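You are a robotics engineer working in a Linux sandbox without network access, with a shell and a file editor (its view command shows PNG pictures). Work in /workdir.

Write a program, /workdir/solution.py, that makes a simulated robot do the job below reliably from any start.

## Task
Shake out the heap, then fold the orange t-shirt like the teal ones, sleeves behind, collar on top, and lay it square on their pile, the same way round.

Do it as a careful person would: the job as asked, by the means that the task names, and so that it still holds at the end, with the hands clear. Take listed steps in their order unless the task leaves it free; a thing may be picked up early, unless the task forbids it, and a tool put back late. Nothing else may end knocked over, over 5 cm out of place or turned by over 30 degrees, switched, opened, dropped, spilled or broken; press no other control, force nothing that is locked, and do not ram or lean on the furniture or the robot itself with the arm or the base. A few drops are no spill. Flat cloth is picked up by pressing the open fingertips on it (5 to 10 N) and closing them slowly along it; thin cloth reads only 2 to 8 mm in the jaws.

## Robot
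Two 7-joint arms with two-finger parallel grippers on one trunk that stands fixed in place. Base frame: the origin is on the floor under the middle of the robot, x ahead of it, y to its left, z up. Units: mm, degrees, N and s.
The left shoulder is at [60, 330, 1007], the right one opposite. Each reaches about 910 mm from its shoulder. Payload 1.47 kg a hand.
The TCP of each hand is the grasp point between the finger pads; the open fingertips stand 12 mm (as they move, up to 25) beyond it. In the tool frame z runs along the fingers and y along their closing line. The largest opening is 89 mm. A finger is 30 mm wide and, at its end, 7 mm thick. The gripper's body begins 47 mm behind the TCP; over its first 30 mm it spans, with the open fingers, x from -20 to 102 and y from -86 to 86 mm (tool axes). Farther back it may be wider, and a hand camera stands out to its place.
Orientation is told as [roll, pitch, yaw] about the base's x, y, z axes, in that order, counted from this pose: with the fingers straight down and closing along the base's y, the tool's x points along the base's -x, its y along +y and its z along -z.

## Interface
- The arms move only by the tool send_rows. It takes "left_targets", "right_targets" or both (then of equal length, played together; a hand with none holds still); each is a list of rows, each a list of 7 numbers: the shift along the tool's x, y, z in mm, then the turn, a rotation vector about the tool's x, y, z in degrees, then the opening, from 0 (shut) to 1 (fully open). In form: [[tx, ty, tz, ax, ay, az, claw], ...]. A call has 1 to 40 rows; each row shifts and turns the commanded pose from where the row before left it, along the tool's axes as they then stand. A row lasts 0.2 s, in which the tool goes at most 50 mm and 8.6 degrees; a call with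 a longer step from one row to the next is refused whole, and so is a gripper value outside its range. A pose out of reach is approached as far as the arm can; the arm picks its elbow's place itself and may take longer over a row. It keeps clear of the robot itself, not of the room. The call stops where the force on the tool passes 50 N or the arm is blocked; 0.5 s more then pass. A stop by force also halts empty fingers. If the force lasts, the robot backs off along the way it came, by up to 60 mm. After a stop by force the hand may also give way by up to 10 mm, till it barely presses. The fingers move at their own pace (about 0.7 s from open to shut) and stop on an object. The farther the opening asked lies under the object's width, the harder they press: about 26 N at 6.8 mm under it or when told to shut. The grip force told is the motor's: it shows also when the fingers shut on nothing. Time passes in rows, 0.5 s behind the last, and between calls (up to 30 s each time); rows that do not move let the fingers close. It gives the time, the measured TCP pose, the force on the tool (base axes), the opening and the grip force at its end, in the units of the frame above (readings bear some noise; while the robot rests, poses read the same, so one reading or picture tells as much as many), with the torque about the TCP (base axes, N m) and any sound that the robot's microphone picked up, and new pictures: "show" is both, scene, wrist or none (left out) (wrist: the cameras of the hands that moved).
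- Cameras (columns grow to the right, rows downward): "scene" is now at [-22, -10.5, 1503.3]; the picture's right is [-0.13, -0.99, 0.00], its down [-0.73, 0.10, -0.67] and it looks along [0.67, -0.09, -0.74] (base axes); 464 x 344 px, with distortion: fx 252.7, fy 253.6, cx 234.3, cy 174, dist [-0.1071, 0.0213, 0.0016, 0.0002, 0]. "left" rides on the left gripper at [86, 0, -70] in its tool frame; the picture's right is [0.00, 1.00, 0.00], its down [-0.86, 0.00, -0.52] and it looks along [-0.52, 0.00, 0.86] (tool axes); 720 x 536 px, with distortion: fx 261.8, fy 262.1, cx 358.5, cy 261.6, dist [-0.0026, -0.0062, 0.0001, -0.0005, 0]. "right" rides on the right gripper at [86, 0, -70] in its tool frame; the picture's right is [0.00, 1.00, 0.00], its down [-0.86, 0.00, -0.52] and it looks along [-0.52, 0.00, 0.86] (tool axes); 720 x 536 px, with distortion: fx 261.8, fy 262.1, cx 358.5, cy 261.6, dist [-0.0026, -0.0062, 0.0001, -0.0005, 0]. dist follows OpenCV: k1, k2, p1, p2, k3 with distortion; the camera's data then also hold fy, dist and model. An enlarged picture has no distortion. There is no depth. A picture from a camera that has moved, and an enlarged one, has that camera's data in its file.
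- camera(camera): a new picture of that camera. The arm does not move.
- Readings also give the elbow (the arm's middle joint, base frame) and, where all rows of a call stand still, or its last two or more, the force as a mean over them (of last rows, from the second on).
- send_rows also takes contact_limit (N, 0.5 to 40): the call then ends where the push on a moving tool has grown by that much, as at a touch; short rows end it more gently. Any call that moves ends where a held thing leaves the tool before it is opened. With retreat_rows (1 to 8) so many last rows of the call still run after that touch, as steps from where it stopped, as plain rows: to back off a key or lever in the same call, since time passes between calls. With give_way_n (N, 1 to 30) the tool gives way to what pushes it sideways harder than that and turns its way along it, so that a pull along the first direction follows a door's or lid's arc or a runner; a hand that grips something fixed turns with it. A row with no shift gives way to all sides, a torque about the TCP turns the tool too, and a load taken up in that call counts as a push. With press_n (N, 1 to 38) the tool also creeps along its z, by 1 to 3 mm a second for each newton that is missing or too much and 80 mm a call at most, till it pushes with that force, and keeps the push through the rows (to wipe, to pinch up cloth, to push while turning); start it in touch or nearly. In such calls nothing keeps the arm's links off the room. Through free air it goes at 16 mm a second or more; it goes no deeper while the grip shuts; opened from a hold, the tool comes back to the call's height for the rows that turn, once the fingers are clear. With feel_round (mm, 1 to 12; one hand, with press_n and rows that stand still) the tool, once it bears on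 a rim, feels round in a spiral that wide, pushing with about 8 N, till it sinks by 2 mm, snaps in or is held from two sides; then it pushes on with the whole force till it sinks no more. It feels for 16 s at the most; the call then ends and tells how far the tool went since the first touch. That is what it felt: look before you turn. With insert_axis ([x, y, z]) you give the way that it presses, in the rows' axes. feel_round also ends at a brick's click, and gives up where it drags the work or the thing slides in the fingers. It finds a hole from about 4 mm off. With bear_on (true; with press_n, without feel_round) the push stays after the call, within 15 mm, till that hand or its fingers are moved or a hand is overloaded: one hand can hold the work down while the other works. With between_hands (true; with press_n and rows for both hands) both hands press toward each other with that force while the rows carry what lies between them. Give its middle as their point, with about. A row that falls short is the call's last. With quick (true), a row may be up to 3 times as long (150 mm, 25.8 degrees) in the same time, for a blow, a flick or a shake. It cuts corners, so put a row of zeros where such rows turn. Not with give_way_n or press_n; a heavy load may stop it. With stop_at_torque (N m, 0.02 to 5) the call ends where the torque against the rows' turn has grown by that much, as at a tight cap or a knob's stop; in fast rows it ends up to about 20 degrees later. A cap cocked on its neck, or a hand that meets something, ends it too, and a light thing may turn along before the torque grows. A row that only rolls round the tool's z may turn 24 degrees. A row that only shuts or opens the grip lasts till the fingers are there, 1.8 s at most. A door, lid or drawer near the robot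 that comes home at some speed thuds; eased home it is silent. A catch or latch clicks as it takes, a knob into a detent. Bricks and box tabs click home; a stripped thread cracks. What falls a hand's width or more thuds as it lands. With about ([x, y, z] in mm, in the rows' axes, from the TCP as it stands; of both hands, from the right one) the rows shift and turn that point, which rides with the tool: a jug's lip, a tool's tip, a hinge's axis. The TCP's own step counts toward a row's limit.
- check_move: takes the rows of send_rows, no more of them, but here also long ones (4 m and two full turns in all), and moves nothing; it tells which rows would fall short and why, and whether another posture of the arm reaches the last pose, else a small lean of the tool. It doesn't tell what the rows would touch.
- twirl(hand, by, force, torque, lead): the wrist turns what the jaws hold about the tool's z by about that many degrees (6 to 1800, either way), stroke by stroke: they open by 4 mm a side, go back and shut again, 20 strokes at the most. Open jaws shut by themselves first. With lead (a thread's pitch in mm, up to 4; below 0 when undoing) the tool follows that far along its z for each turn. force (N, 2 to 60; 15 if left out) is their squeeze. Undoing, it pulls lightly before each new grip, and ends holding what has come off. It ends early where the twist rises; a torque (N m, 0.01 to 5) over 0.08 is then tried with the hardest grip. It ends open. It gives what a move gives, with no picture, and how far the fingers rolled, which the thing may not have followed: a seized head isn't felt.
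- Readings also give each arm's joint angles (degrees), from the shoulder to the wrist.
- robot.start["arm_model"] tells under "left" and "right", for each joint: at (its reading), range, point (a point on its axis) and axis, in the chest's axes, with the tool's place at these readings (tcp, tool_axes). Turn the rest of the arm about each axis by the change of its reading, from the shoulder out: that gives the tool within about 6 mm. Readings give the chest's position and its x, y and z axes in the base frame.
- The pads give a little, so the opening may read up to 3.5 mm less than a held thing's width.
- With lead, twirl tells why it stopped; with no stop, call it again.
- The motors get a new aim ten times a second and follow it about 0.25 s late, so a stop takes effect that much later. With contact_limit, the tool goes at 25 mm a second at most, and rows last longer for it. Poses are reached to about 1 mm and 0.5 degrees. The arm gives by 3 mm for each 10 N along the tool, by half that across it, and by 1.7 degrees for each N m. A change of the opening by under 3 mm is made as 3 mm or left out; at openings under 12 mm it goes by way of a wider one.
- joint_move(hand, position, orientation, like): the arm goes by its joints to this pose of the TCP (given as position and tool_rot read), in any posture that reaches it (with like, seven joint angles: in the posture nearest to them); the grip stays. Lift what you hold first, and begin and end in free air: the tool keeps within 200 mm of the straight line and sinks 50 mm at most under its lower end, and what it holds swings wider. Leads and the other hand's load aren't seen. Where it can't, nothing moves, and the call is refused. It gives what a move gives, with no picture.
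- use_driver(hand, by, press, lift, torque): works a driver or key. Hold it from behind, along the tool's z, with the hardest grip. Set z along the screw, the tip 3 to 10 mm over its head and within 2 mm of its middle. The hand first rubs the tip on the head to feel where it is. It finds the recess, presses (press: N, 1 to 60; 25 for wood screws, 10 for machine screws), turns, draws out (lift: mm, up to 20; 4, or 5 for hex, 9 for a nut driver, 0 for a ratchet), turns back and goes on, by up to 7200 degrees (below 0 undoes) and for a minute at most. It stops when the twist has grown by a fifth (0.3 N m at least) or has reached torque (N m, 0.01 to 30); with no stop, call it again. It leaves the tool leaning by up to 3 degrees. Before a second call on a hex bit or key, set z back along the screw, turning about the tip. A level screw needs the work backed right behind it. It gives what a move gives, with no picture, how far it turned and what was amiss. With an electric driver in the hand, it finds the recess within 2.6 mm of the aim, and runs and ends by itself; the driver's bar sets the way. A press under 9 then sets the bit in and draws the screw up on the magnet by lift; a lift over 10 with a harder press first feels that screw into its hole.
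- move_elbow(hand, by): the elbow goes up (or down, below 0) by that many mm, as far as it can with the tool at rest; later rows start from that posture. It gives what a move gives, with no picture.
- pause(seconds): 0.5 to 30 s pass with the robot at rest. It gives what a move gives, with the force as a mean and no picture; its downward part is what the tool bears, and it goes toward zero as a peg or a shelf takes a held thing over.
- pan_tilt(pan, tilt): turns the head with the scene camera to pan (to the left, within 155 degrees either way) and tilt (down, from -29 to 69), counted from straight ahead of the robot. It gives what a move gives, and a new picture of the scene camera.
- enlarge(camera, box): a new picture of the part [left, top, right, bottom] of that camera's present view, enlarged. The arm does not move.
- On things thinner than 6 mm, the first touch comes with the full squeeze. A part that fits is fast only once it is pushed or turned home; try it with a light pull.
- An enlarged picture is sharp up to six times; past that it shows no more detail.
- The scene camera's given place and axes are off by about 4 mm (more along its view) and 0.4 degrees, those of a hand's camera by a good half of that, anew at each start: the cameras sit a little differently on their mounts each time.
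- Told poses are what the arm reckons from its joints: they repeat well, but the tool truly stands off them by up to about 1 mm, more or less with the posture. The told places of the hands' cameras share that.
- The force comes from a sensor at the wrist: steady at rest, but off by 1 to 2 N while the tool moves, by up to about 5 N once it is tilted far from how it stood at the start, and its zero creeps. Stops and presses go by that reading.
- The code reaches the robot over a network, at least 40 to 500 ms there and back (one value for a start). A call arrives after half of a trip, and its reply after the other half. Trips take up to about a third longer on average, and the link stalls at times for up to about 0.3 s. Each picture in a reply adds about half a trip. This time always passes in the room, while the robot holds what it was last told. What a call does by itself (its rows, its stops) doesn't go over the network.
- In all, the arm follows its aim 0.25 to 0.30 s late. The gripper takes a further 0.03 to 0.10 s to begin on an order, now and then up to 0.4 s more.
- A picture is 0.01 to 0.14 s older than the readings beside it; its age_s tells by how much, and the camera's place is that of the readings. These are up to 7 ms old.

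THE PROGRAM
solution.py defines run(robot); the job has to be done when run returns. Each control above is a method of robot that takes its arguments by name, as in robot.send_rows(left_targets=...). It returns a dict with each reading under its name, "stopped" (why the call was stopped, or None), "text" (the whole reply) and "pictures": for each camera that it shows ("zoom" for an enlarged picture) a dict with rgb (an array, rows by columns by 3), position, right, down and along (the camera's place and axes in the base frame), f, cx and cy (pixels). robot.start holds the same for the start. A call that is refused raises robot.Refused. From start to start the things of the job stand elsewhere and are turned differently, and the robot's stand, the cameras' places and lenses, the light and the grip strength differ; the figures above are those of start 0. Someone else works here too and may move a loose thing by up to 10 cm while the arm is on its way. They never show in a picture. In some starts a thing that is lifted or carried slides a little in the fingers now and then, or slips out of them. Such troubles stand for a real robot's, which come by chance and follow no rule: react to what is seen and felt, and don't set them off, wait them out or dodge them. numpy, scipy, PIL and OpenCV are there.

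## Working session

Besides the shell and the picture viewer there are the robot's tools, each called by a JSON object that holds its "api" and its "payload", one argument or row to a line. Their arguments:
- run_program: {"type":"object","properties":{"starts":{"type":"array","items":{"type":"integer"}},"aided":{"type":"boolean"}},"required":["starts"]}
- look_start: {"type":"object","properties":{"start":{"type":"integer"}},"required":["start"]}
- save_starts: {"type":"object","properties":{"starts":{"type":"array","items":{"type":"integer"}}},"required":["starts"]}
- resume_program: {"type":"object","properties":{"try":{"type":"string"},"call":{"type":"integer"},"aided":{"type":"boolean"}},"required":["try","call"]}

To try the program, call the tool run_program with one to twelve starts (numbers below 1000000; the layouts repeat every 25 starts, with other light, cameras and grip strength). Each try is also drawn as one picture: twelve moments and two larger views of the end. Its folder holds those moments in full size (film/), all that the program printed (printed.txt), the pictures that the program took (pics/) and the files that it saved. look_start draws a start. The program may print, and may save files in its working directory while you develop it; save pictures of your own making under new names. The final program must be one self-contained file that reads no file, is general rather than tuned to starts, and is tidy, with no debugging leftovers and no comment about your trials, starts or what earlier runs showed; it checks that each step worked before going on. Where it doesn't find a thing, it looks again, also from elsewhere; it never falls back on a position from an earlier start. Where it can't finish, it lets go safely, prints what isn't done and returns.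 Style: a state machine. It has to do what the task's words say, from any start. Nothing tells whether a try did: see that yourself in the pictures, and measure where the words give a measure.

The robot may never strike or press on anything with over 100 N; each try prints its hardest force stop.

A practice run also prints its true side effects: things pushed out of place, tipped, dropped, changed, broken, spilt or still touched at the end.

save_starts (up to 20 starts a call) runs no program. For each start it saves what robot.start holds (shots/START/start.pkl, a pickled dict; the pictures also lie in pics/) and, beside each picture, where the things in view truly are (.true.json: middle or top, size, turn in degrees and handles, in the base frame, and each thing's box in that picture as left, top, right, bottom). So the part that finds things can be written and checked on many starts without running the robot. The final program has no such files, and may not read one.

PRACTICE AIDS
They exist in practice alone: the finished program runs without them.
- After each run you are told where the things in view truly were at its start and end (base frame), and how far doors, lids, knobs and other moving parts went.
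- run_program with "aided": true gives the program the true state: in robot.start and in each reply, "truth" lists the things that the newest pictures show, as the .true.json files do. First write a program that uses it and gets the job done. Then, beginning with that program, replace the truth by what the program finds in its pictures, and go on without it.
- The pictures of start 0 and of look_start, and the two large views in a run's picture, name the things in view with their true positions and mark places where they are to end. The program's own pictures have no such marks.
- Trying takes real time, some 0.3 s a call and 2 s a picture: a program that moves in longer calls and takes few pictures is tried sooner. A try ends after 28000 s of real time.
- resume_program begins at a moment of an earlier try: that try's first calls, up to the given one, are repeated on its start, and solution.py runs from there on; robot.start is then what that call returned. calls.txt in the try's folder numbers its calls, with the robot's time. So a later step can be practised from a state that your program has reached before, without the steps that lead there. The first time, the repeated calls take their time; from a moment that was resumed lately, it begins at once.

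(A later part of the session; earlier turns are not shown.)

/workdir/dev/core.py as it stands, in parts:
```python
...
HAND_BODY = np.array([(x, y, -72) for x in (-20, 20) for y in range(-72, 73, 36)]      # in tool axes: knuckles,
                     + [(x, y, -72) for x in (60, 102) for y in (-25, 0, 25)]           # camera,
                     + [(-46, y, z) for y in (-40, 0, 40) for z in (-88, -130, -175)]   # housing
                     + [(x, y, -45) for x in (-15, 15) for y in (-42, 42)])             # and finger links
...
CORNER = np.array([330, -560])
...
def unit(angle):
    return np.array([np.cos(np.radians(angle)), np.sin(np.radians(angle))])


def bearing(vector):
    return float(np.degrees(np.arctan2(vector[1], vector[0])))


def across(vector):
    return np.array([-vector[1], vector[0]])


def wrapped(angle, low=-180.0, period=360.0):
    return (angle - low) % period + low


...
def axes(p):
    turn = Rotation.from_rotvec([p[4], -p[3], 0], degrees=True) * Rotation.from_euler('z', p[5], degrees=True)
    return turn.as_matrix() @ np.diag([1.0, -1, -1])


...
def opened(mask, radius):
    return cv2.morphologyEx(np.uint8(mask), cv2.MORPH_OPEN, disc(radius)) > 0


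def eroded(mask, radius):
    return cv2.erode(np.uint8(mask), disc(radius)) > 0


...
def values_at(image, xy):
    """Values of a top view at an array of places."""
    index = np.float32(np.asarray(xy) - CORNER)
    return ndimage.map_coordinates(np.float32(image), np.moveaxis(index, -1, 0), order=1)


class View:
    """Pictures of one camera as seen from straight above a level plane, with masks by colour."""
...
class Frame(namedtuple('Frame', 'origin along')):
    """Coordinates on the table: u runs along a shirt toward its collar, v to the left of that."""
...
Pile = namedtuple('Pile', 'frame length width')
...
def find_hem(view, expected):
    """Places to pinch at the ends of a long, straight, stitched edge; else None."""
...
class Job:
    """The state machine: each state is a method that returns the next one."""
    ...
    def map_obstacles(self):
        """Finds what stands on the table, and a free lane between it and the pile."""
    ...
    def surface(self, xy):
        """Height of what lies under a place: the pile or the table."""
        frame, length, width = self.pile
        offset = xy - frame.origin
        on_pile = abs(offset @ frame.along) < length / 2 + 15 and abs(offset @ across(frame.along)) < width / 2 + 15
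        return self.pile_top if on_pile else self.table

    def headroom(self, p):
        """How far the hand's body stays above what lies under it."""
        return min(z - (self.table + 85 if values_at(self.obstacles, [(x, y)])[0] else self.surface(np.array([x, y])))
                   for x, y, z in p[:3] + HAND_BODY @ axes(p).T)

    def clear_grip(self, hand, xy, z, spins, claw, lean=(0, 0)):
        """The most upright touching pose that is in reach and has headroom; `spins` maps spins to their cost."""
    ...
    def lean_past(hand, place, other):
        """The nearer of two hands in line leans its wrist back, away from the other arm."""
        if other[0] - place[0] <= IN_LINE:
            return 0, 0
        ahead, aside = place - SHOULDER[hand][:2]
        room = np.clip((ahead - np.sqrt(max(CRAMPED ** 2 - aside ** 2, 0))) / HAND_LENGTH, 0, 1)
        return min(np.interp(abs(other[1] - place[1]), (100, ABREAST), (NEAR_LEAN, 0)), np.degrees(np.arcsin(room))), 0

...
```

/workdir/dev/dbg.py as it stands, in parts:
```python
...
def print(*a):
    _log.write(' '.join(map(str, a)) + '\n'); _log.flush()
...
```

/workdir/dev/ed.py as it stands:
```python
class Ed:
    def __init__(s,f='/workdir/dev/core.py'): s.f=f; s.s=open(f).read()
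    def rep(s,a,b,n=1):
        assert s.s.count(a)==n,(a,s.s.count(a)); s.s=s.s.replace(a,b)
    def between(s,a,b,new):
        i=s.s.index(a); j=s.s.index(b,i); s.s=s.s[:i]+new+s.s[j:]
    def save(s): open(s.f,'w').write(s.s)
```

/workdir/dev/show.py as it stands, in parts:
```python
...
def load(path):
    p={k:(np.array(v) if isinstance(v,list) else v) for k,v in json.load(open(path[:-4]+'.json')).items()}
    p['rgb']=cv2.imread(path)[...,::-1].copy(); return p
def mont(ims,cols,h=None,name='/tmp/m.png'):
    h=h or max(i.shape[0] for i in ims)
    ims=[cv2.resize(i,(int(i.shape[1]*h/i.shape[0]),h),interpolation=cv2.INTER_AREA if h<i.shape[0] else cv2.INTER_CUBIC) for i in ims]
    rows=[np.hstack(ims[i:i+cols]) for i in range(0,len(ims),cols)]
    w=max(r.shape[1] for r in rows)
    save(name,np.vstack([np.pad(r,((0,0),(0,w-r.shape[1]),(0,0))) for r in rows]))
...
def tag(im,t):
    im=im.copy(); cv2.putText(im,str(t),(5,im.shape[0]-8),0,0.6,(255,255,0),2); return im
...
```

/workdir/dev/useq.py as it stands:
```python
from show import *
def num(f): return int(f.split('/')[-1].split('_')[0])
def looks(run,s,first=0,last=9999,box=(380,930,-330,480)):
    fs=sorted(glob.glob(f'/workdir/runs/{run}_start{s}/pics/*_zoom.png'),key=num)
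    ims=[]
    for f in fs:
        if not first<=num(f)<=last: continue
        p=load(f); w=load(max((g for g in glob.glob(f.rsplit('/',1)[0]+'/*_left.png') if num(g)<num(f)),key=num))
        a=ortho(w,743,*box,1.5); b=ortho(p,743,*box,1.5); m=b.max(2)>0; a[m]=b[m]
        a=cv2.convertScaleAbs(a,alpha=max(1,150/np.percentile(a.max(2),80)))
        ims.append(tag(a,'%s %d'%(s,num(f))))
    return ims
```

View /tmp/m2.png

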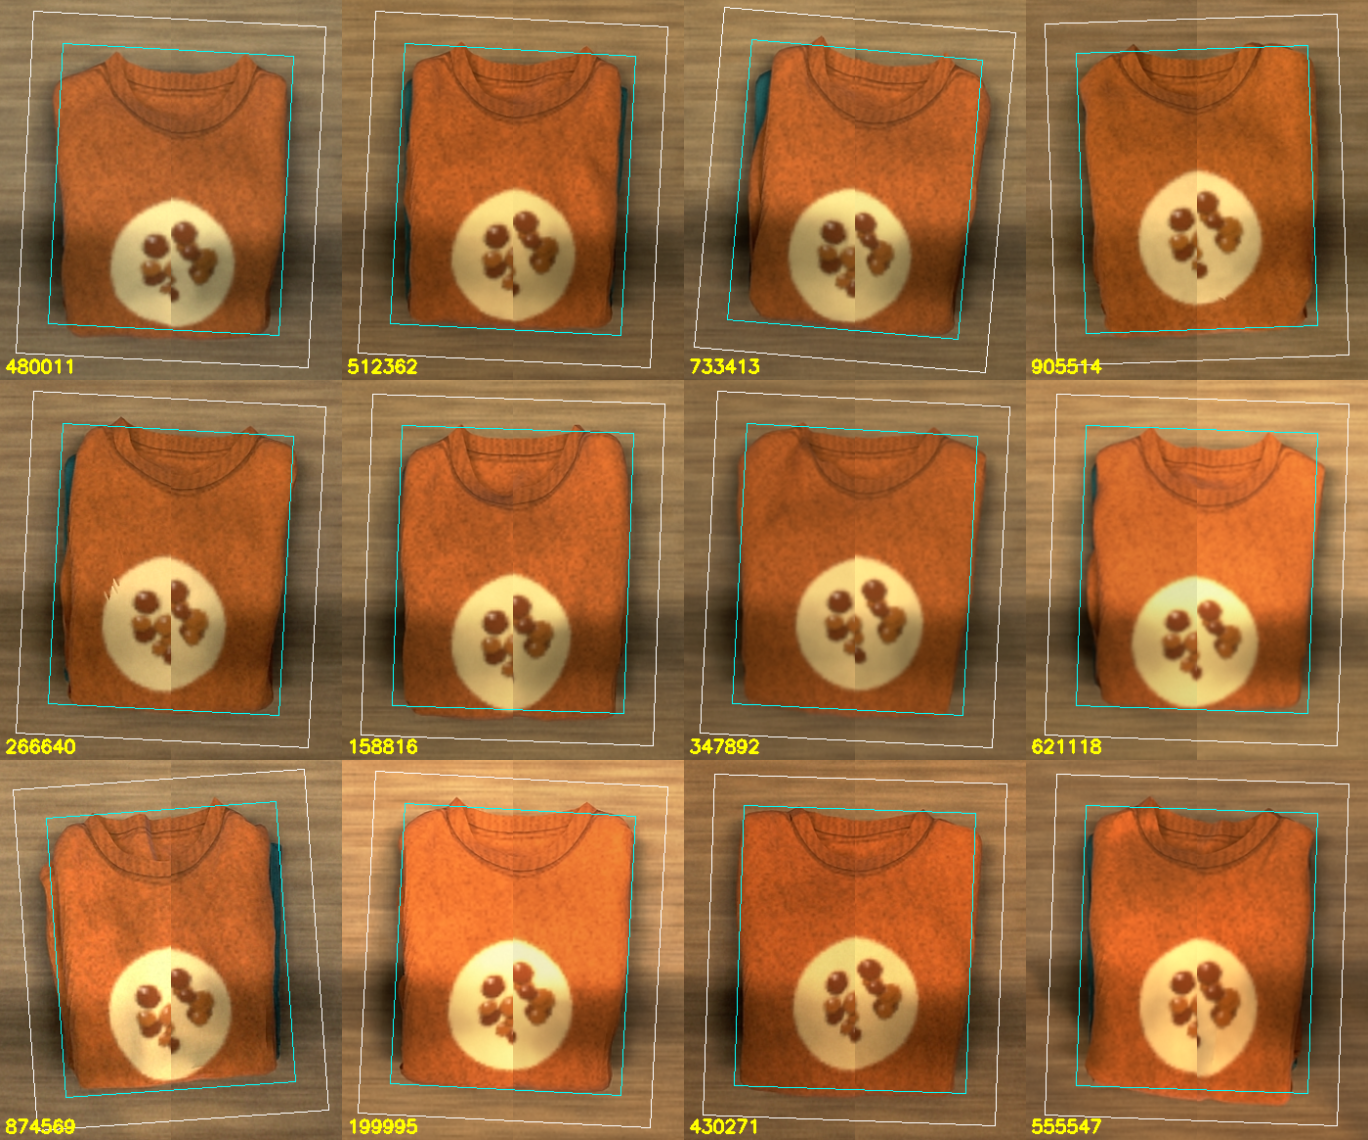

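View /tmp/m.png

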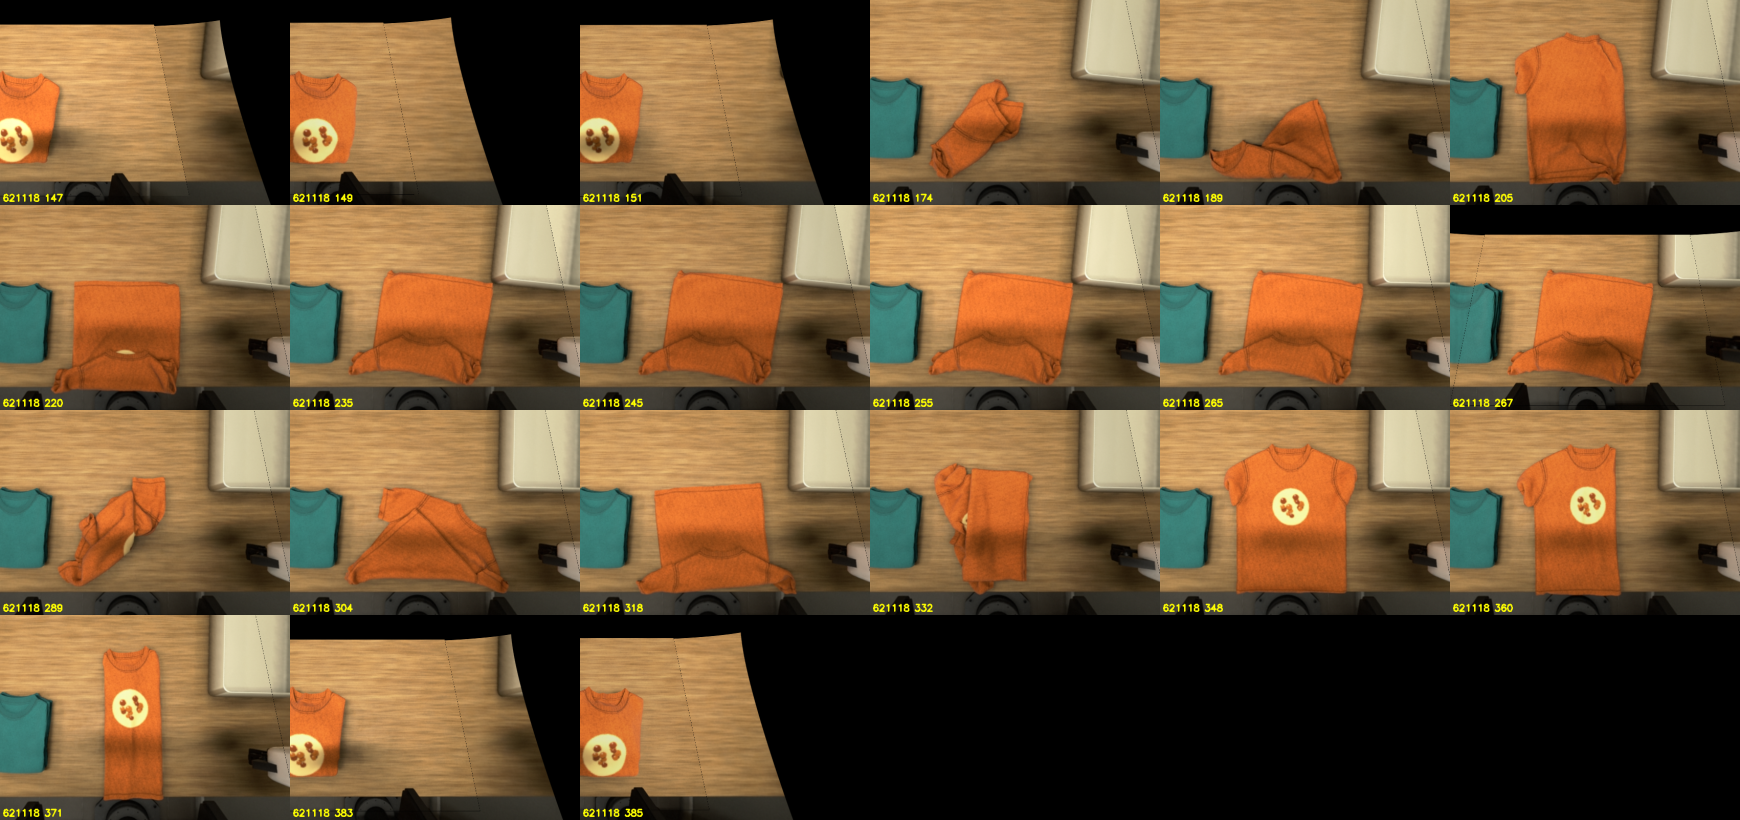

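```bash
cd /workdir/dev; python3 - <<'E'
import json,glob
f=sorted(glob.glob('/workdir/shots/118/pics/*scene*.true.json')+glob.glob('/workdir/shots/18/pics/*.true.json'))
for g in f:
    for t in json.load(open(g)) if isinstance(json.load(open(g)),list) else []:
        if 'basket' in str(t.get('name')): print(g,t)
E
cat > /tmp/g.py <<'E'
import sys; sys.path.insert(0,'/workdir/dev')
from useq import load,mont
import importlib, cv2, numpy as np
from core import *
def job(run,w,z,table=740,edge=None):
    r='/workdir/runs/%s/pics/'%run
    class R: start={'left_position':[0,0,1030],'right_position':[0,0,1030]}
    J=Job(R); J.table=table; J.pile_top=782
    J.view=View([load(r+'%03d_left.png'%w),load(r+'%03d_zoom.png'%z)],table+3)
    ground = opened(J.view.wood | J.view.shirt, 8)[:, -150 - CORNER[1]:150 - CORNER[1]]
    J.edge=edge or float(np.median(ground.argmax(0)) + CORNER[0])
    J.pile=Pile(Frame(np.array([642.,352]),unit(0)),222,183); J.map_obstacles(); return J
def grips(J):
    hem=find_hem(J.view,None); corners,inward=hem
    right, left = sorted(corners, key=lambda corner: -corner[0] if inward[1] > 0.7 else corner[1])
    spin = wrapped(bearing(inward) + 90, -60, 180)
    choices = {wrapped(spin + flip + off): abs(off) + flip / 3 for flip in (0, 180) for off in range(-40, 41, 10)}
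    return corners,{hand: J.clear_grip(hand, corner, J.surface(corner), choices, 0.35, J.lean_past(hand, corner, other)) for hand, corner, other in (('left', left, right), ('right', right, left))}
if __name__=='__main__':
    ims=[]
    for w,z in ((234,235),(244,245),(254,255)):
        J=job('043_start621118',w,z,edge=436); c,g=grips(J); p=g['right']; print(J.edge,J.lane,np.round(c),np.round(p,1),J.headroom(p))
        im=J.view.rgb.copy(); im[J.obstacles]=im[J.obstacles]//2+np.uint8([0,0,100])
        for x,y,zz in p[:3]+HAND_BODY@axes(p).T:
            cv2.circle(im,(int(y-CORNER[1]),int(x-CORNER[0])),2,(0,255,0) if zz>825 else (255,0,0),-1)
        cv2.circle(im,(int(p[1]-CORNER[1]),int(p[0]-CORNER[0])),3,(255,255,0),-1)
        a=np.radians(174);u=np.array([np.cos(a),np.sin(a)]);v=across(u)
        ims.append(np.ascontiguousarray(im[220:620,160:560][::-1,::-1]))
    mont(ims+[load('/workdir/runs/043_start621118/pics/236_right.png')['rgb']],2,500)
E
python3 /tmp/g.py; sed -n 205,222p ../runs/043_start621118/calls.txt
```

```text
436 9.0 [[ 746. -177.]
 [ 775.   94.]] [ 7.508e+02 -1.887e+02  7.451e+02  7.800e+00 -1.840e+01  1.129e+02
  4.000e-01] 18.556179372025667
436 9.0 [[ 746. -179.]
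 [ 775.   94.]] [ 7.508e+02 -1.905e+02  7.451e+02  7.700e+00 -1.850e+01  1.126e+02
  4.000e-01] 18.556179372025667
436 9.0 [[ 746. -179.]
 [ 776.   94.]] [ 7.510e+02 -1.902e+02  7.451e+02  7.700e+00 -1.850e+01  1.127e+02
  4.000e-01] 18.556179372025667
205 525.3 s send_rows
206 525.8 s enlarge
207 532.6 s send_rows
208 534.7 s send_rows
209 537.6 s send_rows
210 541.5 s joint_move
211 545.6 s joint_move
212 546.8 s joint_move
213 548.1 s joint_move
214 550.4 s send_rows
215 550.9 s enlarge
216 556.9 s send_rows
217 559.3 s send_rows
218 562.5 s send_rows
219 566.4 s joint_move
220 569.6 s joint_move
221 570.9 s joint_move
222 572.2 s joint_move
```

View /tmp/m.png

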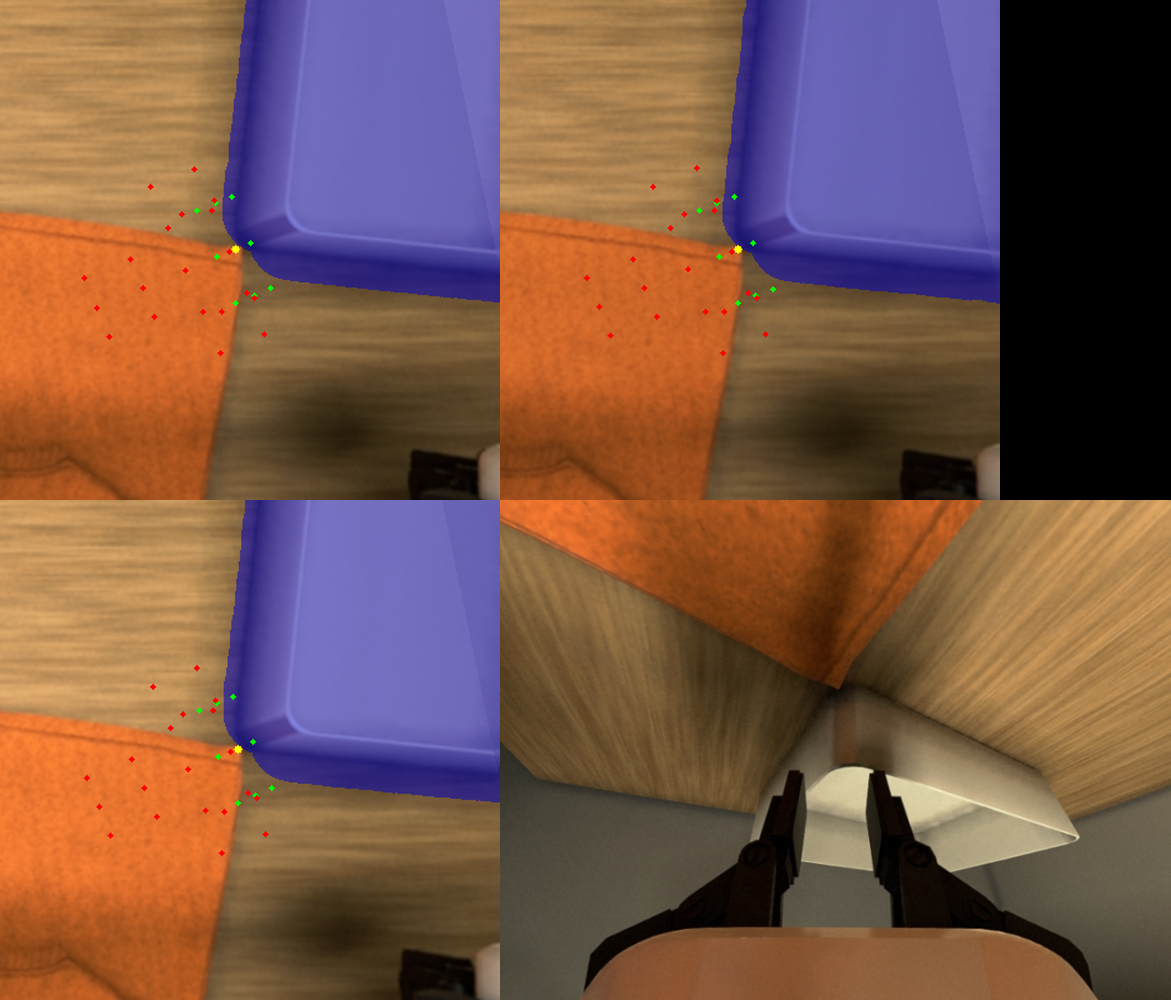

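```bash
cd /workdir/dev; python3 - <<'E'
from ed import Ed
e=Ed()
e.rep("""CRAMPED = 385.0 ""","""FINGERS = np.array([(x, y, z) for x in (-15, 15) for y in (-30, 0, 30) for z in (0, -25, -50)])
CRAMPED = 385.0 """)
e.rep('''        """How far the hand's body stays above what lies under it."""
        return min(z - (self.table + 85 if values_at(self.obstacles, [(x, y)])[0] else self.surface(np.array([x, y])))
                   for x, y, z in p[:3] + HAND_BODY @ axes(p).T)
''','''        """How far the hand stays above what stands near it, and its body above the table and the pile."""
        body, fingers = (p[:3] + part @ axes(p).T for part in (HAND_BODY, FINGERS))
        whole = np.r_[body, fingers]
        lowest = whole[values_at(self.free, whole[:, :2]) < 0.5, 2].min(initial=np.inf)
        return min(lowest - self.table - OBSTACLE_HEIGHT, *(place[2] - self.surface(place[:2]) for place in body))
''')
e.rep("""        self.obstacles = ~eroded(~standing, 26)      # from one side, rims seem farther off than they are
""","""        self.obstacles = ~eroded(~standing, 26)      # from one side, rims seem farther off than they are
        self.free = eroded(~self.obstacles, 10)
""")
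e.rep("allowed = eroded(~self.obstacles, 10)","allowed = self.free.copy()")
e.rep("self.edge = self.lane = self.obstacles = self.bare = None","self.edge = self.lane = self.obstacles = self.free = self.bare = None")
e.rep("""RIGHT_LIMIT = -240.0 ""","""OBSTACLE_HEIGHT = 85.0  # as high as the basket's rim
RIGHT_LIMIT = -240.0 """)
e.save()
E
cat > /tmp/h.py <<'E'
import sys,glob,re; sys.path.insert(0,'/workdir/dev')
from useq import load,num
import numpy as np, core, core_042
from multiprocessing import Pool
def job(C,r,w,z):
    class R: start={'left_position':[0,0,1030],'right_position':[0,0,1030]}
    J=C.Job(R); J.table=740; J.pile_top=782
    J.view=C.View([load(w),load(z)],743); J.edge=440
    J.pile=C.Pile(C.Frame(np.array([642.,352]),C.unit(0)),222,183); J.map_obstacles(); return J
def grip(C,J,hem):
    corners,inward=hem
    right, left = sorted(corners, key=lambda corner: -corner[0] if inward[1] > 0.7 else corner[1])
    spin = C.wrapped(C.bearing(inward) + 90, -60, 180)
    choices = {C.wrapped(spin + flip + off): abs(off) + flip / 3 for flip in (0, 180) for off in range(-40, 41, 10)}
    try:
        p=J.clear_grip('right', right, 740, choices, 0.35, J.lean_past('right', right, left)); return np.round(right).tolist(),np.round(p[3:6]).tolist(),round(J.headroom(p))
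    except C.Trouble as t: return np.round(right).tolist(),'none',0
def one(r):
    out=[]
    L=sorted(glob.glob(r+'/pics/*_left.png'),key=num)
    for z in sorted(glob.glob(r+'/pics/*_zoom.png'),key=num)[2:]:
        w=max((g for g in L if num(g)<num(z)),key=num)
        if abs(load(z)['position'][1]-50)>30: continue
        J=job(core,r,w,z); hem=core.find_hem(J.view,None)
        if not hem or hem.inward[0]>0.5 or np.max(hem.corners,0)[0]>835: continue
        K=job(core_042,r,w,z); a,b=grip(core_042,K,hem),grip(core,J,hem)
        out.append((r.split('/')[-1],num(z),round(core.bearing(hem.inward)),a,b[1:],a[1]==b[1]))
    return out
if __name__=='__main__':
    R=[r for k in ('037','038','042','043') for r in sorted(glob.glob('/workdir/runs/%s_start*'%k))]
    with Pool(4) as P: O=sum(P.map(one,R),[])
    print(len(O))
    for o in O:
        if not o[-1] or o[3][1]=='none': print(*o[:-1])
E
nproc; time python3 /tmp/h.py
```

```text
2
115
037_start7000 292 -175 ([780.0, -124.0], [7.0, 25.0, 75.0], 18) ([8.0, 17.0, 65.0], 28)
037_start7005 54 177 ([752.0, -148.0], [1.0, 16.0, 87.0], 31) ([7.0, -10.0, 127.0], 44)
037_start7007 58 175 ([751.0, -150.0], [1.0, 13.0, 85.0], 35) ([7.0, -10.0, 125.0], 44)
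038_start7016 53 -174 ([783.0, -126.0], [7.0, 27.0, 76.0], 15) ([20.0, -20.0, -44.0], 40)
042_start15235 56 177 ([772.0, -154.0], [5.0, 19.0, 77.0], 27) ([15.0, -20.0, 127.0], 28)
042_start39958 192 -178 ([770.0, -140.0], [4.0, 26.0, 82.0], 18) ([5.0, 16.0, 72.0], 30)
042_start41301 124 178 ([744.0, -119.0], [0.0, 15.0, 88.0], 33) ([8.0, -10.0, 128.0], 14)
042_start68877 55 -174 ([793.0, -131.0], [10.0, 22.0, 66.0], 21) ([11.0, 16.0, 56.0], 28)
042_start68877 218 -178 ([764.0, -156.0], [4.0, 11.0, 72.0], 36) ([10.0, -11.0, 132.0], 43)
042_start68877 323 81 ([720.0, -217.0], [19.0, -7.0, -19.0], 8) ('none', 0)
042_start77780 55 176 ([741.0, -148.0], [0.0, 6.0, 86.0], 45) ([1.0, -3.0, 106.0], 45)
042_start84532 54 178 ([751.0, -143.0], [1.0, 17.0, 88.0], 30) ([7.0, -9.0, 128.0], 44)
042_start90403 53 -177 ([801.0, -123.0], [12.0, 23.0, 63.0], 18) ([13.0, 18.0, 53.0], 24)
043_start199995 55 174 ([753.0, -163.0], [1.0, 12.0, 84.0], 36) ([6.0, -9.0, 124.0], 44)
043_start347892 273 170 ([741.0, -161.0], [1.0, 4.0, 80.0], 45) ([3.0, -4.0, 120.0], 45)
043_start430271 205 91 ([706.0, -168.0], [18.0, -10.0, -29.0], 23) ([16.0, -13.0, -39.0], 23)
043_start512362 56 174 ([754.0, -145.0], [9.0, -14.0, 124.0], 43) ([12.0, -27.0, 114.0], 21)
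043_start512362 284 176 ([768.0, -143.0], [16.0, -23.0, 126.0], 23) ([3.0, -10.0, 106.0], 12)
043_start621118 235 173 ([746.0, -177.0], [8.0, -18.0, 113.0], 19) ('none', 0)
043_start621118 245 173 ([746.0, -179.0], [8.0, -18.0, 113.0], 19) ('none', 0)
043_start621118 255 173 ([746.0, -179.0], [8.0, -18.0, 113.0], 19) ('none', 0)
043_start621118 265 172 ([744.0, -178.0], [8.0, -19.0, 112.0], 38) ('none', 0)
043_start905514 55 176 ([769.0, -168.0], [4.0, 16.0, 76.0], 31) ([11.0, -15.0, 126.0], 40)
real	3m11.065s
user	5m49.225s
sys	0m12.099s
```

```bash
cd /workdir/dev; python3 - <<'E'
from ed import Ed
e=Ed()
e.rep('''        whole = np.r_[body, fingers]
        lowest = whole[values_at(self.free, whole[:, :2]) < 0.5, 2].min(initial=np.inf)
''','''        over = np.r_[body[values_at(self.obstacles, body[:, :2]) > 0], fingers[values_at(self.free, fingers[:, :2]) < 1]]
        lowest = over[:, 2].min(initial=np.inf)
''')
e.save()
E
sed -i 's/Pool(4)/Pool(2)/' /tmp/h.py; time python3 /tmp/h.py
```

```text
115
042_start68877 323 81 ([720.0, -217.0], [19.0, -7.0, -19.0], 8) ('none', 0)
043_start512362 56 174 ([754.0, -145.0], [9.0, -14.0, 124.0], 43) ([12.0, -27.0, 114.0], 21)
043_start512362 284 176 ([768.0, -143.0], [16.0, -23.0, 126.0], 23) ('none', 0)
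043_start621118 235 173 ([746.0, -177.0], [8.0, -18.0, 113.0], 19) ('none', 0)
043_start621118 245 173 ([746.0, -179.0], [8.0, -18.0, 113.0], 19) ('none', 0)
043_start621118 255 173 ([746.0, -179.0], [8.0, -18.0, 113.0], 19) ('none', 0)
043_start621118 265 172 ([744.0, -178.0], [8.0, -19.0, 112.0], 38) ([-0.0, 1.0, 102.0], 2)
real	3m20.703s
user	5m43.445s
sys	0m10.822s
```

```bash
cd /workdir/dev; cat > /tmp/g2.py <<'E'
import sys; sys.path.insert(0,'/tmp'); sys.path.insert(0,'/workdir/dev')
from h import *
from useq import mont,tag
import cv2
ims=[]
for r,n in (('043_start512362',56),('043_start512362',284),('042_start68877',323),('043_start621118',265)):
    r='/workdir/runs/'+r; z=r+'/pics/%03d_zoom.png'%n; w=max((g for g in glob.glob(r+'/pics/*_left.png') if num(g)<n),key=num)
    J=job(core,r,w,z); im=J.view.rgb.copy()
    for m,c in ((J.obstacles,(0,0,255)),(~J.free,(0,255,255))):
        cv2.drawContours(im,cv2.findContours(np.uint8(m),cv2.RETR_LIST,cv2.CHAIN_APPROX_NONE)[0],-1,c,1)
    for q in core.find_hem(J.view,None).corners: cv2.circle(im,(int(q[1]-core.CORNER[1]),int(q[0]-core.CORNER[0])),3,(255,255,0),-1)
    ims.append(tag(np.ascontiguousarray(im[80:640,130:760][::-1,::-1]),r[-6:]+' %d'%n))
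mont(ims,2,500)
E
python3 /tmp/g2.py
```

```text
(no output)
```

View /tmp/m.png

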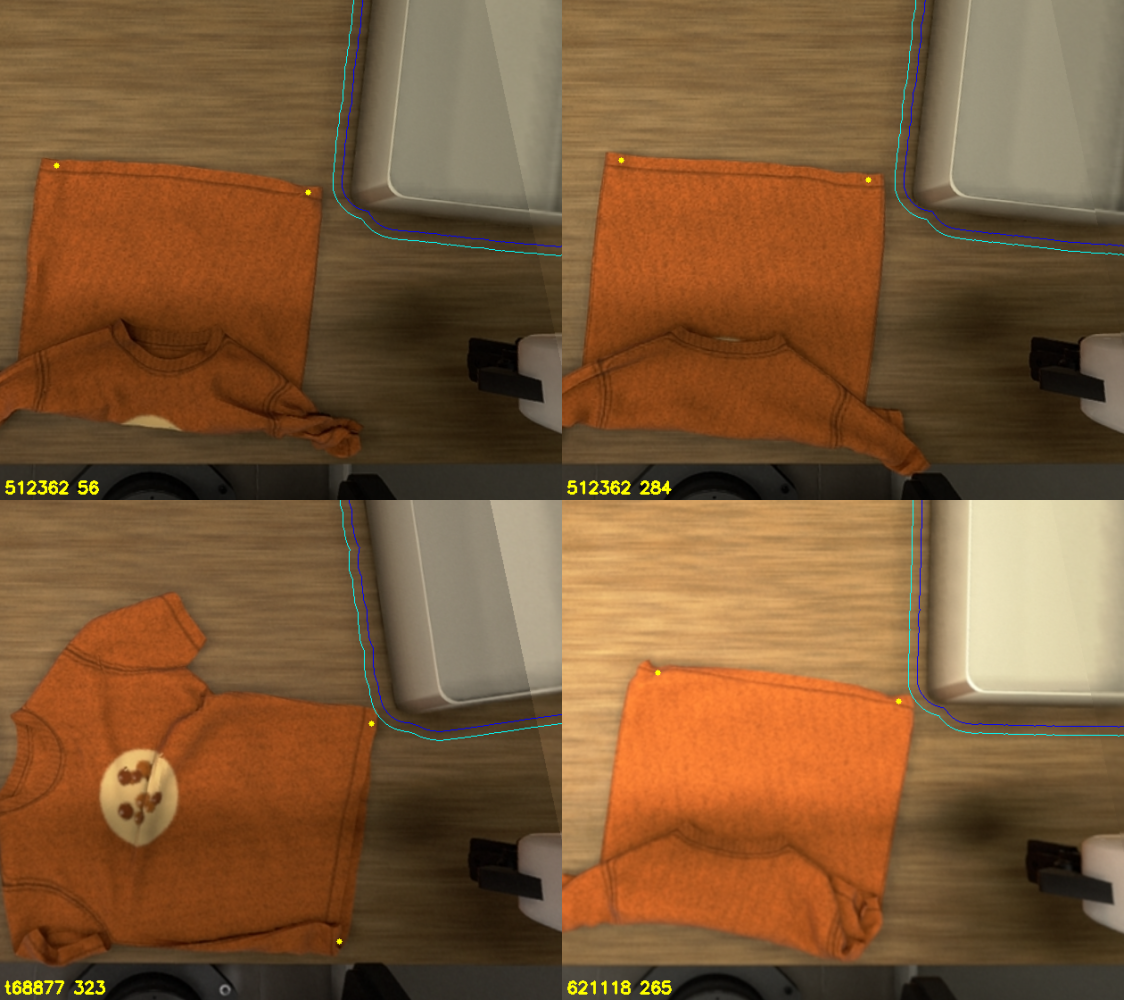

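```bash
cd /workdir/dev; cp core_042.py core.py; python3 - <<'E'
from ed import Ed
e=Ed()
e.rep("""CRAMPED = 385.0 ""","""FINGERS = np.array([(x, y, z) for x in (-18, 18) for y in (-30, 0, 30) for z in (0, -25, -50)])
CRAMPED = 385.0 """)
e.rep('''        """How far the hand's body stays above what lies under it."""
        return min(z - (self.table + 85 if values_at(self.obstacles, [(x, y)])[0] else self.surface(np.array([x, y])))
                   for x, y, z in p[:3] + HAND_BODY @ axes(p).T)
''','''        """How far the whole hand stays above obstacles, and its body above the table and the pile."""
        body, fingers = (p[:3] + part @ axes(p).T for part in (HAND_BODY, FINGERS))
        whole = np.r_[body, fingers]
        lowest = whole[values_at(self.obstacles, whole[:, :2]) > 0, 2].min(initial=np.inf)
        return min(lowest - self.table - OBSTACLE_HEIGHT, *(place[2] - self.surface(place[:2]) for place in body))
''')
e.rep("""RIGHT_LIMIT = -240.0 ""","""OBSTACLE_HEIGHT = 85.0  # as high as the basket's rim
RIGHT_LIMIT = -240.0 """)
e.rep("""                self.mishaps += 1
""","""                self.mishaps += MOST_MISHAPS if 'force on the tool' in str(trouble) else 1      # no knock is repeated
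""")
e.rep("if self.mishaps >= 3 or not","if self.mishaps >= MOST_MISHAPS or not")
e.rep("""MOST_TRIES = {""","""MOST_MISHAPS = 3        # in a row; then the shirt is laid out afresh
MOST_TRIES = {""")
e.save()
E
awk 'length>120{print FNR": "$0}' core.py; time python3 /tmp/h.py
```

```text
115
042_start68877 323 81 ([720.0, -217.0], [19.0, -7.0, -19.0], 8) ([0.0, 0.0, 131.0], 3)
043_start621118 235 173 ([746.0, -177.0], [8.0, -18.0, 113.0], 19) ('none', 0)
043_start621118 245 173 ([746.0, -179.0], [8.0, -18.0, 113.0], 19) ('none', 0)
043_start621118 255 173 ([746.0, -179.0], [8.0, -18.0, 113.0], 19) ('none', 0)
043_start621118 265 172 ([744.0, -178.0], [8.0, -19.0, 112.0], 38) ([3.0, -7.0, 112.0], 11)
real	3m11.427s
user	5m27.437s
sys	0m10.688s
```

```bash
cd /workdir/dev; python3 - <<'E'
from ed import Ed
e=Ed()
e.rep("if self.headroom(best) < 0 or","if self.headroom(best) < 5 or")
e.rep("""                self.mishaps += MOST_MISHAPS if 'force on the tool' in str(trouble) else 1      # no knock is repeated
""","""                knocked = 'force on the tool' in str(trouble)
                self.mishaps += MOST_MISHAPS if knocked else 1
""")
e.rep("MOST_MISHAPS = 3        # in a row; then the shirt is laid out afresh","MOST_MISHAPS = 3        # after so many in a row, or one knock, the shirt is laid out afresh")
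e.save()
E
diff core_042.py core.py; cp core.py core_044.py; cp core.py ../solution.py; python3 -m py_compile ../solution.py && echo ok
```

```text
39a40
> FINGERS = np.array([(x, y, z) for x in (-18, 18) for y in (-30, 0, 30) for z in (0, -25, -50)])
63a65
> OBSTACLE_HEIGHT = 85.0  # as high as the basket's rim
93a96
> MOST_MISHAPS = 3        # after so many in a row, or one knock, the shirt is laid out afresh
716c719,720
<                 self.mishaps += 1
---
>                 knocked = 'force on the tool' in str(trouble)
>                 self.mishaps += MOST_MISHAPS if knocked else 1
767c771
<         if self.mishaps >= 3 or not self.edge + 50 < x < FARTHEST_PINCH - 40 or abs(y) > 180:
---
>         if self.mishaps >= MOST_MISHAPS or not self.edge + 50 < x < FARTHEST_PINCH - 40 or abs(y) > 180:
1047,1049c1051,1055
<         """How far the hand's body stays above what lies under it."""
<         return min(z - (self.table + 85 if values_at(self.obstacles, [(x, y)])[0] else self.surface(np.array([x, y])))
<                    for x, y, z in p[:3] + HAND_BODY @ axes(p).T)
---
>         """How far the whole hand stays above obstacles, and its body above the table and the pile."""
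>         body, fingers = (p[:3] + part @ axes(p).T for part in (HAND_BODY, FINGERS))
>         whole = np.r_[body, fingers]
>         lowest = whole[values_at(self.obstacles, whole[:, :2]) > 0, 2].min(initial=np.inf)
>         return min(lowest - self.table - OBSTACLE_HEIGHT, *(place[2] - self.surface(place[:2]) for place in body))
1061c1067
<         if self.headroom(best) < 0 or np.hypot(*best[3:5]) > 52:
---
>         if self.headroom(best) < 5 or np.hypot(*best[3:5]) > 52:
ok
```

{"api": "run_program", "payload": {
  "starts": [301218,412343,523401,634512,745602,856724,967823,178900,289003,390122,401219,612316]
}}

```text
start 301218: the program ran to its end; ended at 297 s after 117 calls; force stops 0; side effects: none; picture: runs/044_start301218/film.png
truly, at the start (base frame, mm): orange t-shirt middle [635.0, -59.0, 772.0], its own corners (two of the hem, then the upper outer ends) [[714.0, -54.0, 741.0], [642.0, -63.0, 741.0], [586.0, 39.0, 741.0], [690.0, -136.0, 741.0]], the middle of its top edge [551.0, -37.0, 745.0], 20% lying open; folded teal t-shirt middle [642.0, 356.0, 771.0], turned -87.0 degrees; folded teal t-shirt middle [653.0, 349.0, 750.0], turned -90.0 degrees
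truly, at the end (base frame, mm): orange t-shirt middle [627.0, 343.0, 799.0], its own corners (two of the hem, then the upper outer ends) [[718.0, 380.0, 787.0], [685.0, 334.0, 785.0], [652.0, 363.0, 795.0], [646.0, 341.0, 814.0]], the middle of its top edge [729.0, 339.0, 783.0], 26% lying open; folded teal t-shirt middle [639.0, 344.0, 771.0], turned -93.0 degrees; folded teal t-shirt middle [651.0, 340.0, 750.0], turned -93.0 degrees; washing basket middle [888.0, -316.0, 780.0], turned 174.0 degrees
The shirt lies folded on the pile, within 13 mm of its edges.

start 412343: the program ran to its end; ended at 406 s after 161 calls; force stops 0; side effects: none; picture: runs/044_start412343/film.png
truly, at the start (base frame, mm): orange t-shirt middle [635.0, -59.0, 772.0], its own corners (two of the hem, then the upper outer ends) [[714.0, -54.0, 741.0], [642.0, -63.0, 741.0], [586.0, 39.0, 741.0], [690.0, -136.0, 741.0]], the middle of its top edge [551.0, -37.0, 745.0], 20% lying open; folded teal t-shirt middle [642.0, 356.0, 771.0], turned -87.0 degrees; folded teal t-shirt middle [653.0, 349.0, 750.0], turned -90.0 degrees
truly, at the end (base frame, mm): orange t-shirt middle [625.0, 343.0, 800.0], its own corners (two of the hem, then the upper outer ends) [[701.0, 375.0, 788.0], [678.0, 333.0, 786.0], [649.0, 344.0, 802.0], [655.0, 362.0, 793.0]], the middle of its top edge [735.0, 329.0, 783.0], 27% lying open; folded teal t-shirt middle [638.0, 343.0, 771.0], turned -93.0 degrees; folded teal t-shirt middle [650.0, 340.0, 750.0], turned -92.0 degrees; washing basket middle [888.0, -316.0, 780.0], turned 174.0 degrees
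The shirt lies folded on the pile, within 10 mm of its edges.

start 523401: the program ran to its end; ended at 281 s after 112 calls; force stops 0; side effects: none; picture: runs/044_start523401/film.png
truly, at the start (base frame, mm): orange t-shirt middle [635.0, -59.0, 772.0], its own corners (two of the hem, then the upper outer ends) [[714.0, -54.0, 741.0], [642.0, -63.0, 741.0], [586.0, 39.0, 741.0], [690.0, -136.0, 741.0]], the middle of its top edge [551.0, -37.0, 745.0], 20% lying open; folded teal t-shirt middle [612.0, 356.0, 771.0], turned -86.0 degrees; folded teal t-shirt middle [626.0, 351.0, 750.0], turned -89.0 degrees
truly, at the end (base frame, mm): orange t-shirt middle [607.0, 358.0, 799.0], its own corners (two of the hem, then the upper outer ends) [[692.0, 394.0, 790.0], [633.0, 338.0, 783.0], [648.0, 339.0, 790.0], [632.0, 365.0, 786.0]], the middle of its top edge [732.0, 370.0, 774.0], 29% lying open; folded teal t-shirt middle [612.0, 356.0, 771.0], turned -86.0 degrees; folded teal t-shirt middle [626.0, 351.0, 750.0], turned -89.0 degrees; washing basket middle [871.0, -318.0, 780.0], turned 176.0 degrees
spread: there is no room for the right hand
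The shirt lies folded on the pile, within 15 mm of its edges.

start 634512: the program ran to its end; ended at 270 s after 116 calls; force stops 0; side effects: none; picture: runs/044_start634512/film.png
truly, at the start (base frame, mm): orange t-shirt middle [641.0, -41.0, 772.0], its own corners (two of the hem, then the upper outer ends) [[562.0, -45.0, 741.0], [634.0, -36.0, 741.0], [690.0, -139.0, 741.0], [586.0, 36.0, 741.0]], the middle of its top edge [725.0, -63.0, 745.0], 21% lying open; folded teal t-shirt middle [642.0, 355.0, 771.0], turned -87.0 degrees; folded teal t-shirt middle [653.0, 349.0, 750.0], turned -90.0 degrees
truly, at the end (base frame, mm): orange t-shirt middle [634.0, 344.0, 798.0], its own corners (two of the hem, then the upper outer ends) [[705.0, 400.0, 789.0], [671.0, 287.0, 787.0], [671.0, 325.0, 783.0], [668.0, 324.0, 809.0]], the middle of its top edge [753.0, 340.0, 782.0], 30% lying open; folded teal t-shirt middle [639.0, 343.0, 771.0], turned -93.0 degrees; folded teal t-shirt middle [651.0, 339.0, 750.0], turned -93.0 degrees; washing basket middle [874.0, -324.0, 780.0], turned 174.0 degrees
The shirt lies folded on the pile, within 12 mm of its edges.

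start 745602: the program ran to its end; ended at 556 s after 234 calls; force stops 0; side effects: none; picture: runs/044_start745602/film.png
truly, at the start (base frame, mm): orange t-shirt middle [635.0, -59.0, 772.0], its own corners (two of the hem, then the upper outer ends) [[714.0, -55.0, 741.0], [642.0, -64.0, 741.0], [586.0, 39.0, 741.0], [690.0, -136.0, 741.0]], the middle of its top edge [551.0, -37.0, 745.0], 20% lying open
truly, at the end (base frame, mm): orange t-shirt middle [638.0, 321.0, 798.0], its own corners (two of the hem, then the upper outer ends) [[703.0, 367.0, 789.0], [669.0, 286.0, 785.0], [679.0, 298.0, 788.0], [694.0, 323.0, 784.0]], the middle of its top edge [756.0, 346.0, 780.0], 30% lying open; folded teal t-shirt middle [644.0, 318.0, 771.0], turned -81.0 degrees; folded teal t-shirt middle [657.0, 324.0, 750.0], turned -80.0 degrees; washing basket middle [893.0, -334.0, 780.0], turned -171.0 degrees
inspect: the shirt on the pile is not smooth
The shirt lies folded on the pile, within 17 mm of its edges.

start 856724: the program ran to its end; ended at 604 s after 246 calls; force stops 0; side effects: none; picture: runs/044_start856724/film.png
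truly, at the start (base frame, mm): orange t-shirt middle [635.0, -59.0, 772.0], its own corners (two of the hem, then the upper outer ends) [[714.0, -54.0, 741.0], [642.0, -63.0, 741.0], [586.0, 39.0, 741.0], [690.0, -136.0, 741.0]], the middle of its top edge [551.0, -37.0, 745.0], 20% lying open
truly, at the end (base frame, mm): orange t-shirt middle [620.0, 352.0, 799.0], its own corners (two of the hem, then the upper outer ends) [[705.0, 408.0, 783.0], [664.0, 322.0, 788.0], [639.0, 321.0, 795.0], [648.0, 354.0, 791.0]], the middle of its top edge [742.0, 350.0, 783.0], 28% lying open; folded teal t-shirt middle [634.0, 354.0, 771.0], turned -89.0 degrees; folded teal t-shirt middle [645.0, 345.0, 750.0], turned -92.0 degrees; washing basket middle [849.0, -328.0, 780.0], turned -161.0 degrees
inspect: the shirt is not square on the pile (18 mm off)
The shirt lies folded on the pile, within 12 mm of its edges.

start 967823: the program ran to its end; ended at 267 s after 105 calls; force stops 0; side effects: none; picture: runs/044_start967823/film.png
truly, at the start (base frame, mm): orange t-shirt middle [641.0, -41.0, 772.0], its own corners (two of the hem, then the upper outer ends) [[562.0, -45.0, 741.0], [634.0, -36.0, 741.0], [690.0, -139.0, 741.0], [586.0, 36.0, 741.0]], the middle of its top edge [725.0, -63.0, 745.0], 21% lying open
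truly, at the end (base frame, mm): orange t-shirt middle [635.0, 343.0, 799.0], its own corners (two of the hem, then the upper outer ends) [[703.0, 369.0, 793.0], [684.0, 312.0, 793.0], [673.0, 335.0, 786.0], [670.0, 356.0, 805.0]], the middle of its top edge [754.0, 336.0, 783.0], 28% lying open; folded teal t-shirt middle [644.0, 342.0, 771.0], turned -96.0 degrees; folded teal t-shirt middle [656.0, 336.0, 750.0], turned -96.0 degrees; washing basket middle [873.0, -325.0, 780.0], turned -163.0 degrees
The shirt lies folded on the pile, within 10 mm of its edges.

start 178900: the program ran to its end; ended at 252 s after 92 calls; force stops 0; side effects: none; picture: runs/044_start178900/film.png
truly, at the start (base frame, mm): orange t-shirt middle [641.0, -41.0, 772.0], its own corners (two of the hem, then the upper outer ends) [[562.0, -45.0, 741.0], [634.0, -36.0, 741.0], [690.0, -139.0, 741.0], [586.0, 36.0, 741.0]], the middle of its top edge [725.0, -63.0, 745.0], 21% lying open; folded teal t-shirt middle [623.0, 356.0, 771.0], turned -92.0 degrees; folded teal t-shirt middle [633.0, 345.0, 750.0], turned -95.0 degrees
truly, at the end (base frame, mm): orange t-shirt middle [615.0, 353.0, 800.0], its own corners (two of the hem, then the upper outer ends) [[707.0, 423.0, 791.0], [663.0, 305.0, 783.0], [664.0, 322.0, 788.0], [648.0, 364.0, 788.0]], the middle of its top edge [724.0, 337.0, 783.0], 28% lying open; folded teal t-shirt middle [623.0, 356.0, 771.0], turned -92.0 degrees; washing basket middle [828.0, -340.0, 780.0], turned -168.0 degrees; folded teal t-shirt middle [633.0, 345.0, 750.0], turned -95.0 degrees
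The shirt lies folded on the pile, within 10 mm of its edges.

start 289003: the program ran to its end; ended at 422 s after 163 calls; force stops 0; side effects: none; picture: runs/044_start289003/film.png
truly, at the start (base frame, mm): orange t-shirt middle [635.0, -59.0, 772.0], its own corners (two of the hem, then the upper outer ends) [[714.0, -54.0, 741.0], [642.0, -63.0, 741.0], [586.0, 39.0, 741.0], [690.0, -136.0, 741.0]], the middle of its top edge [551.0, -37.0, 745.0], 20% lying open; folded teal t-shirt middle [619.0, 355.0, 771.0], turned -89.0 degrees; folded teal t-shirt middle [630.0, 347.0, 750.0], turned -92.0 degrees
truly, at the end (base frame, mm): orange t-shirt middle [604.0, 354.0, 799.0], its own corners (two of the hem, then the upper outer ends) [[674.0, 397.0, 788.0], [636.0, 322.0, 787.0], [664.0, 330.0, 783.0], [638.0, 341.0, 790.0]], the middle of its top edge [728.0, 359.0, 783.0], 29% lying open; folded teal t-shirt middle [619.0, 355.0, 771.0], turned -89.0 degrees; washing basket middle [828.0, -338.0, 780.0], turned 179.0 degrees; folded teal t-shirt middle [630.0, 347.0, 750.0], turned -92.0 degrees
The shirt lies folded on the pile, within 14 mm of its edges.

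start 390122: the program ran to its end; ended at 589 s after 248 calls; force stops 0; side effects: none; picture: runs/044_start390122/film.png
truly, at the start (base frame, mm): orange t-shirt middle [641.0, -41.0, 772.0], its own corners (two of the hem, then the upper outer ends) [[562.0, -45.0, 741.0], [634.0, -36.0, 741.0], [690.0, -139.0, 741.0], [586.0, 36.0, 741.0]], the middle of its top edge [725.0, -63.0, 745.0], 21% lying open; folded teal t-shirt middle [666.0, 352.0, 771.0], turned -80.0 degrees; folded teal t-shirt middle [679.0, 353.0, 750.0], turned -82.0 degrees
truly, at the end (base frame, mm): orange t-shirt middle [654.0, 321.0, 800.0], its own corners (two of the hem, then the upper outer ends) [[733.0, 358.0, 786.0], [709.0, 308.0, 784.0], [694.0, 320.0, 782.0], [687.0, 316.0, 810.0]], the middle of its top edge [769.0, 320.0, 783.0], 27% lying open; folded teal t-shirt middle [661.0, 321.0, 771.0], turned -91.0 degrees; washing basket middle [838.0, -329.0, 780.0], turned 180.0 degrees; folded teal t-shirt middle [673.0, 319.0, 750.0], turned -91.0 degrees
inspect: the shirt on the pile is not smooth
The shirt lies folded on the pile, within 8 mm of its edges.

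start 401219: the program ran to its end; ended at 575 s after 226 calls; force stops 0; side effects: none; picture: runs/044_start401219/film.png
truly, at the start (base frame, mm): orange t-shirt middle [635.0, -109.0, 772.0], its own corners (two of the hem, then the upper outer ends) [[714.0, -104.0, 741.0], [642.0, -113.0, 741.0], [586.0, -11.0, 741.0], [690.0, -186.0, 741.0]], the middle of its top edge [551.0, -87.0, 745.0], 20% lying open
truly, at the end (base frame, mm): orange t-shirt middle [631.0, 303.0, 798.0], its own corners (two of the hem, then the upper outer ends) [[678.0, 342.0, 789.0], [664.0, 251.0, 805.0], [679.0, 287.0, 783.0], [680.0, 325.0, 784.0]], the middle of its top edge [750.0, 315.0, 784.0], 30% lying open; folded teal t-shirt middle [635.0, 305.0, 771.0], turned -87.0 degrees; folded teal t-shirt middle [648.0, 298.0, 750.0], turned -89.0 degrees; washing basket middle [882.0, -393.0, 780.0], turned -179.0 degrees
inspect: the shirt on the pile is not smooth
The shirt lies folded on the pile, within 14 mm of its edges.

start 612316: the program ran to its end; ended at 291 s after 116 calls; force stops 0; side effects: none; picture: runs/044_start612316/film.png
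truly, at the start (base frame, mm): orange t-shirt middle [635.0, -59.0, 772.0], its own corners (two of the hem, then the upper outer ends) [[714.0, -54.0, 741.0], [642.0, -63.0, 741.0], [586.0, 39.0, 741.0], [690.0, -136.0, 741.0]], the middle of its top edge [551.0, -37.0, 745.0], 20% lying open; folded teal t-shirt middle [642.0, 356.0, 771.0], turned -87.0 degrees; folded teal t-shirt middle [653.0, 349.0, 750.0], turned -90.0 degrees
truly, at the end (base frame, mm): orange t-shirt middle [624.0, 344.0, 799.0], its own corners (two of the hem, then the upper outer ends) [[706.0, 379.0, 786.0], [649.0, 332.0, 783.0], [654.0, 325.0, 798.0], [665.0, 349.0, 782.0]], the middle of its top edge [746.0, 337.0, 783.0], 29% lying open; folded teal t-shirt middle [638.0, 344.0, 771.0], turned -93.0 degrees; washing basket middle [832.0, -339.0, 780.0], turned -179.0 degrees; folded teal t-shirt middle [651.0, 341.0, 750.0], turned -92.0 degrees
The shirt lies folded on the pile, within 16 mm of its edges.
```

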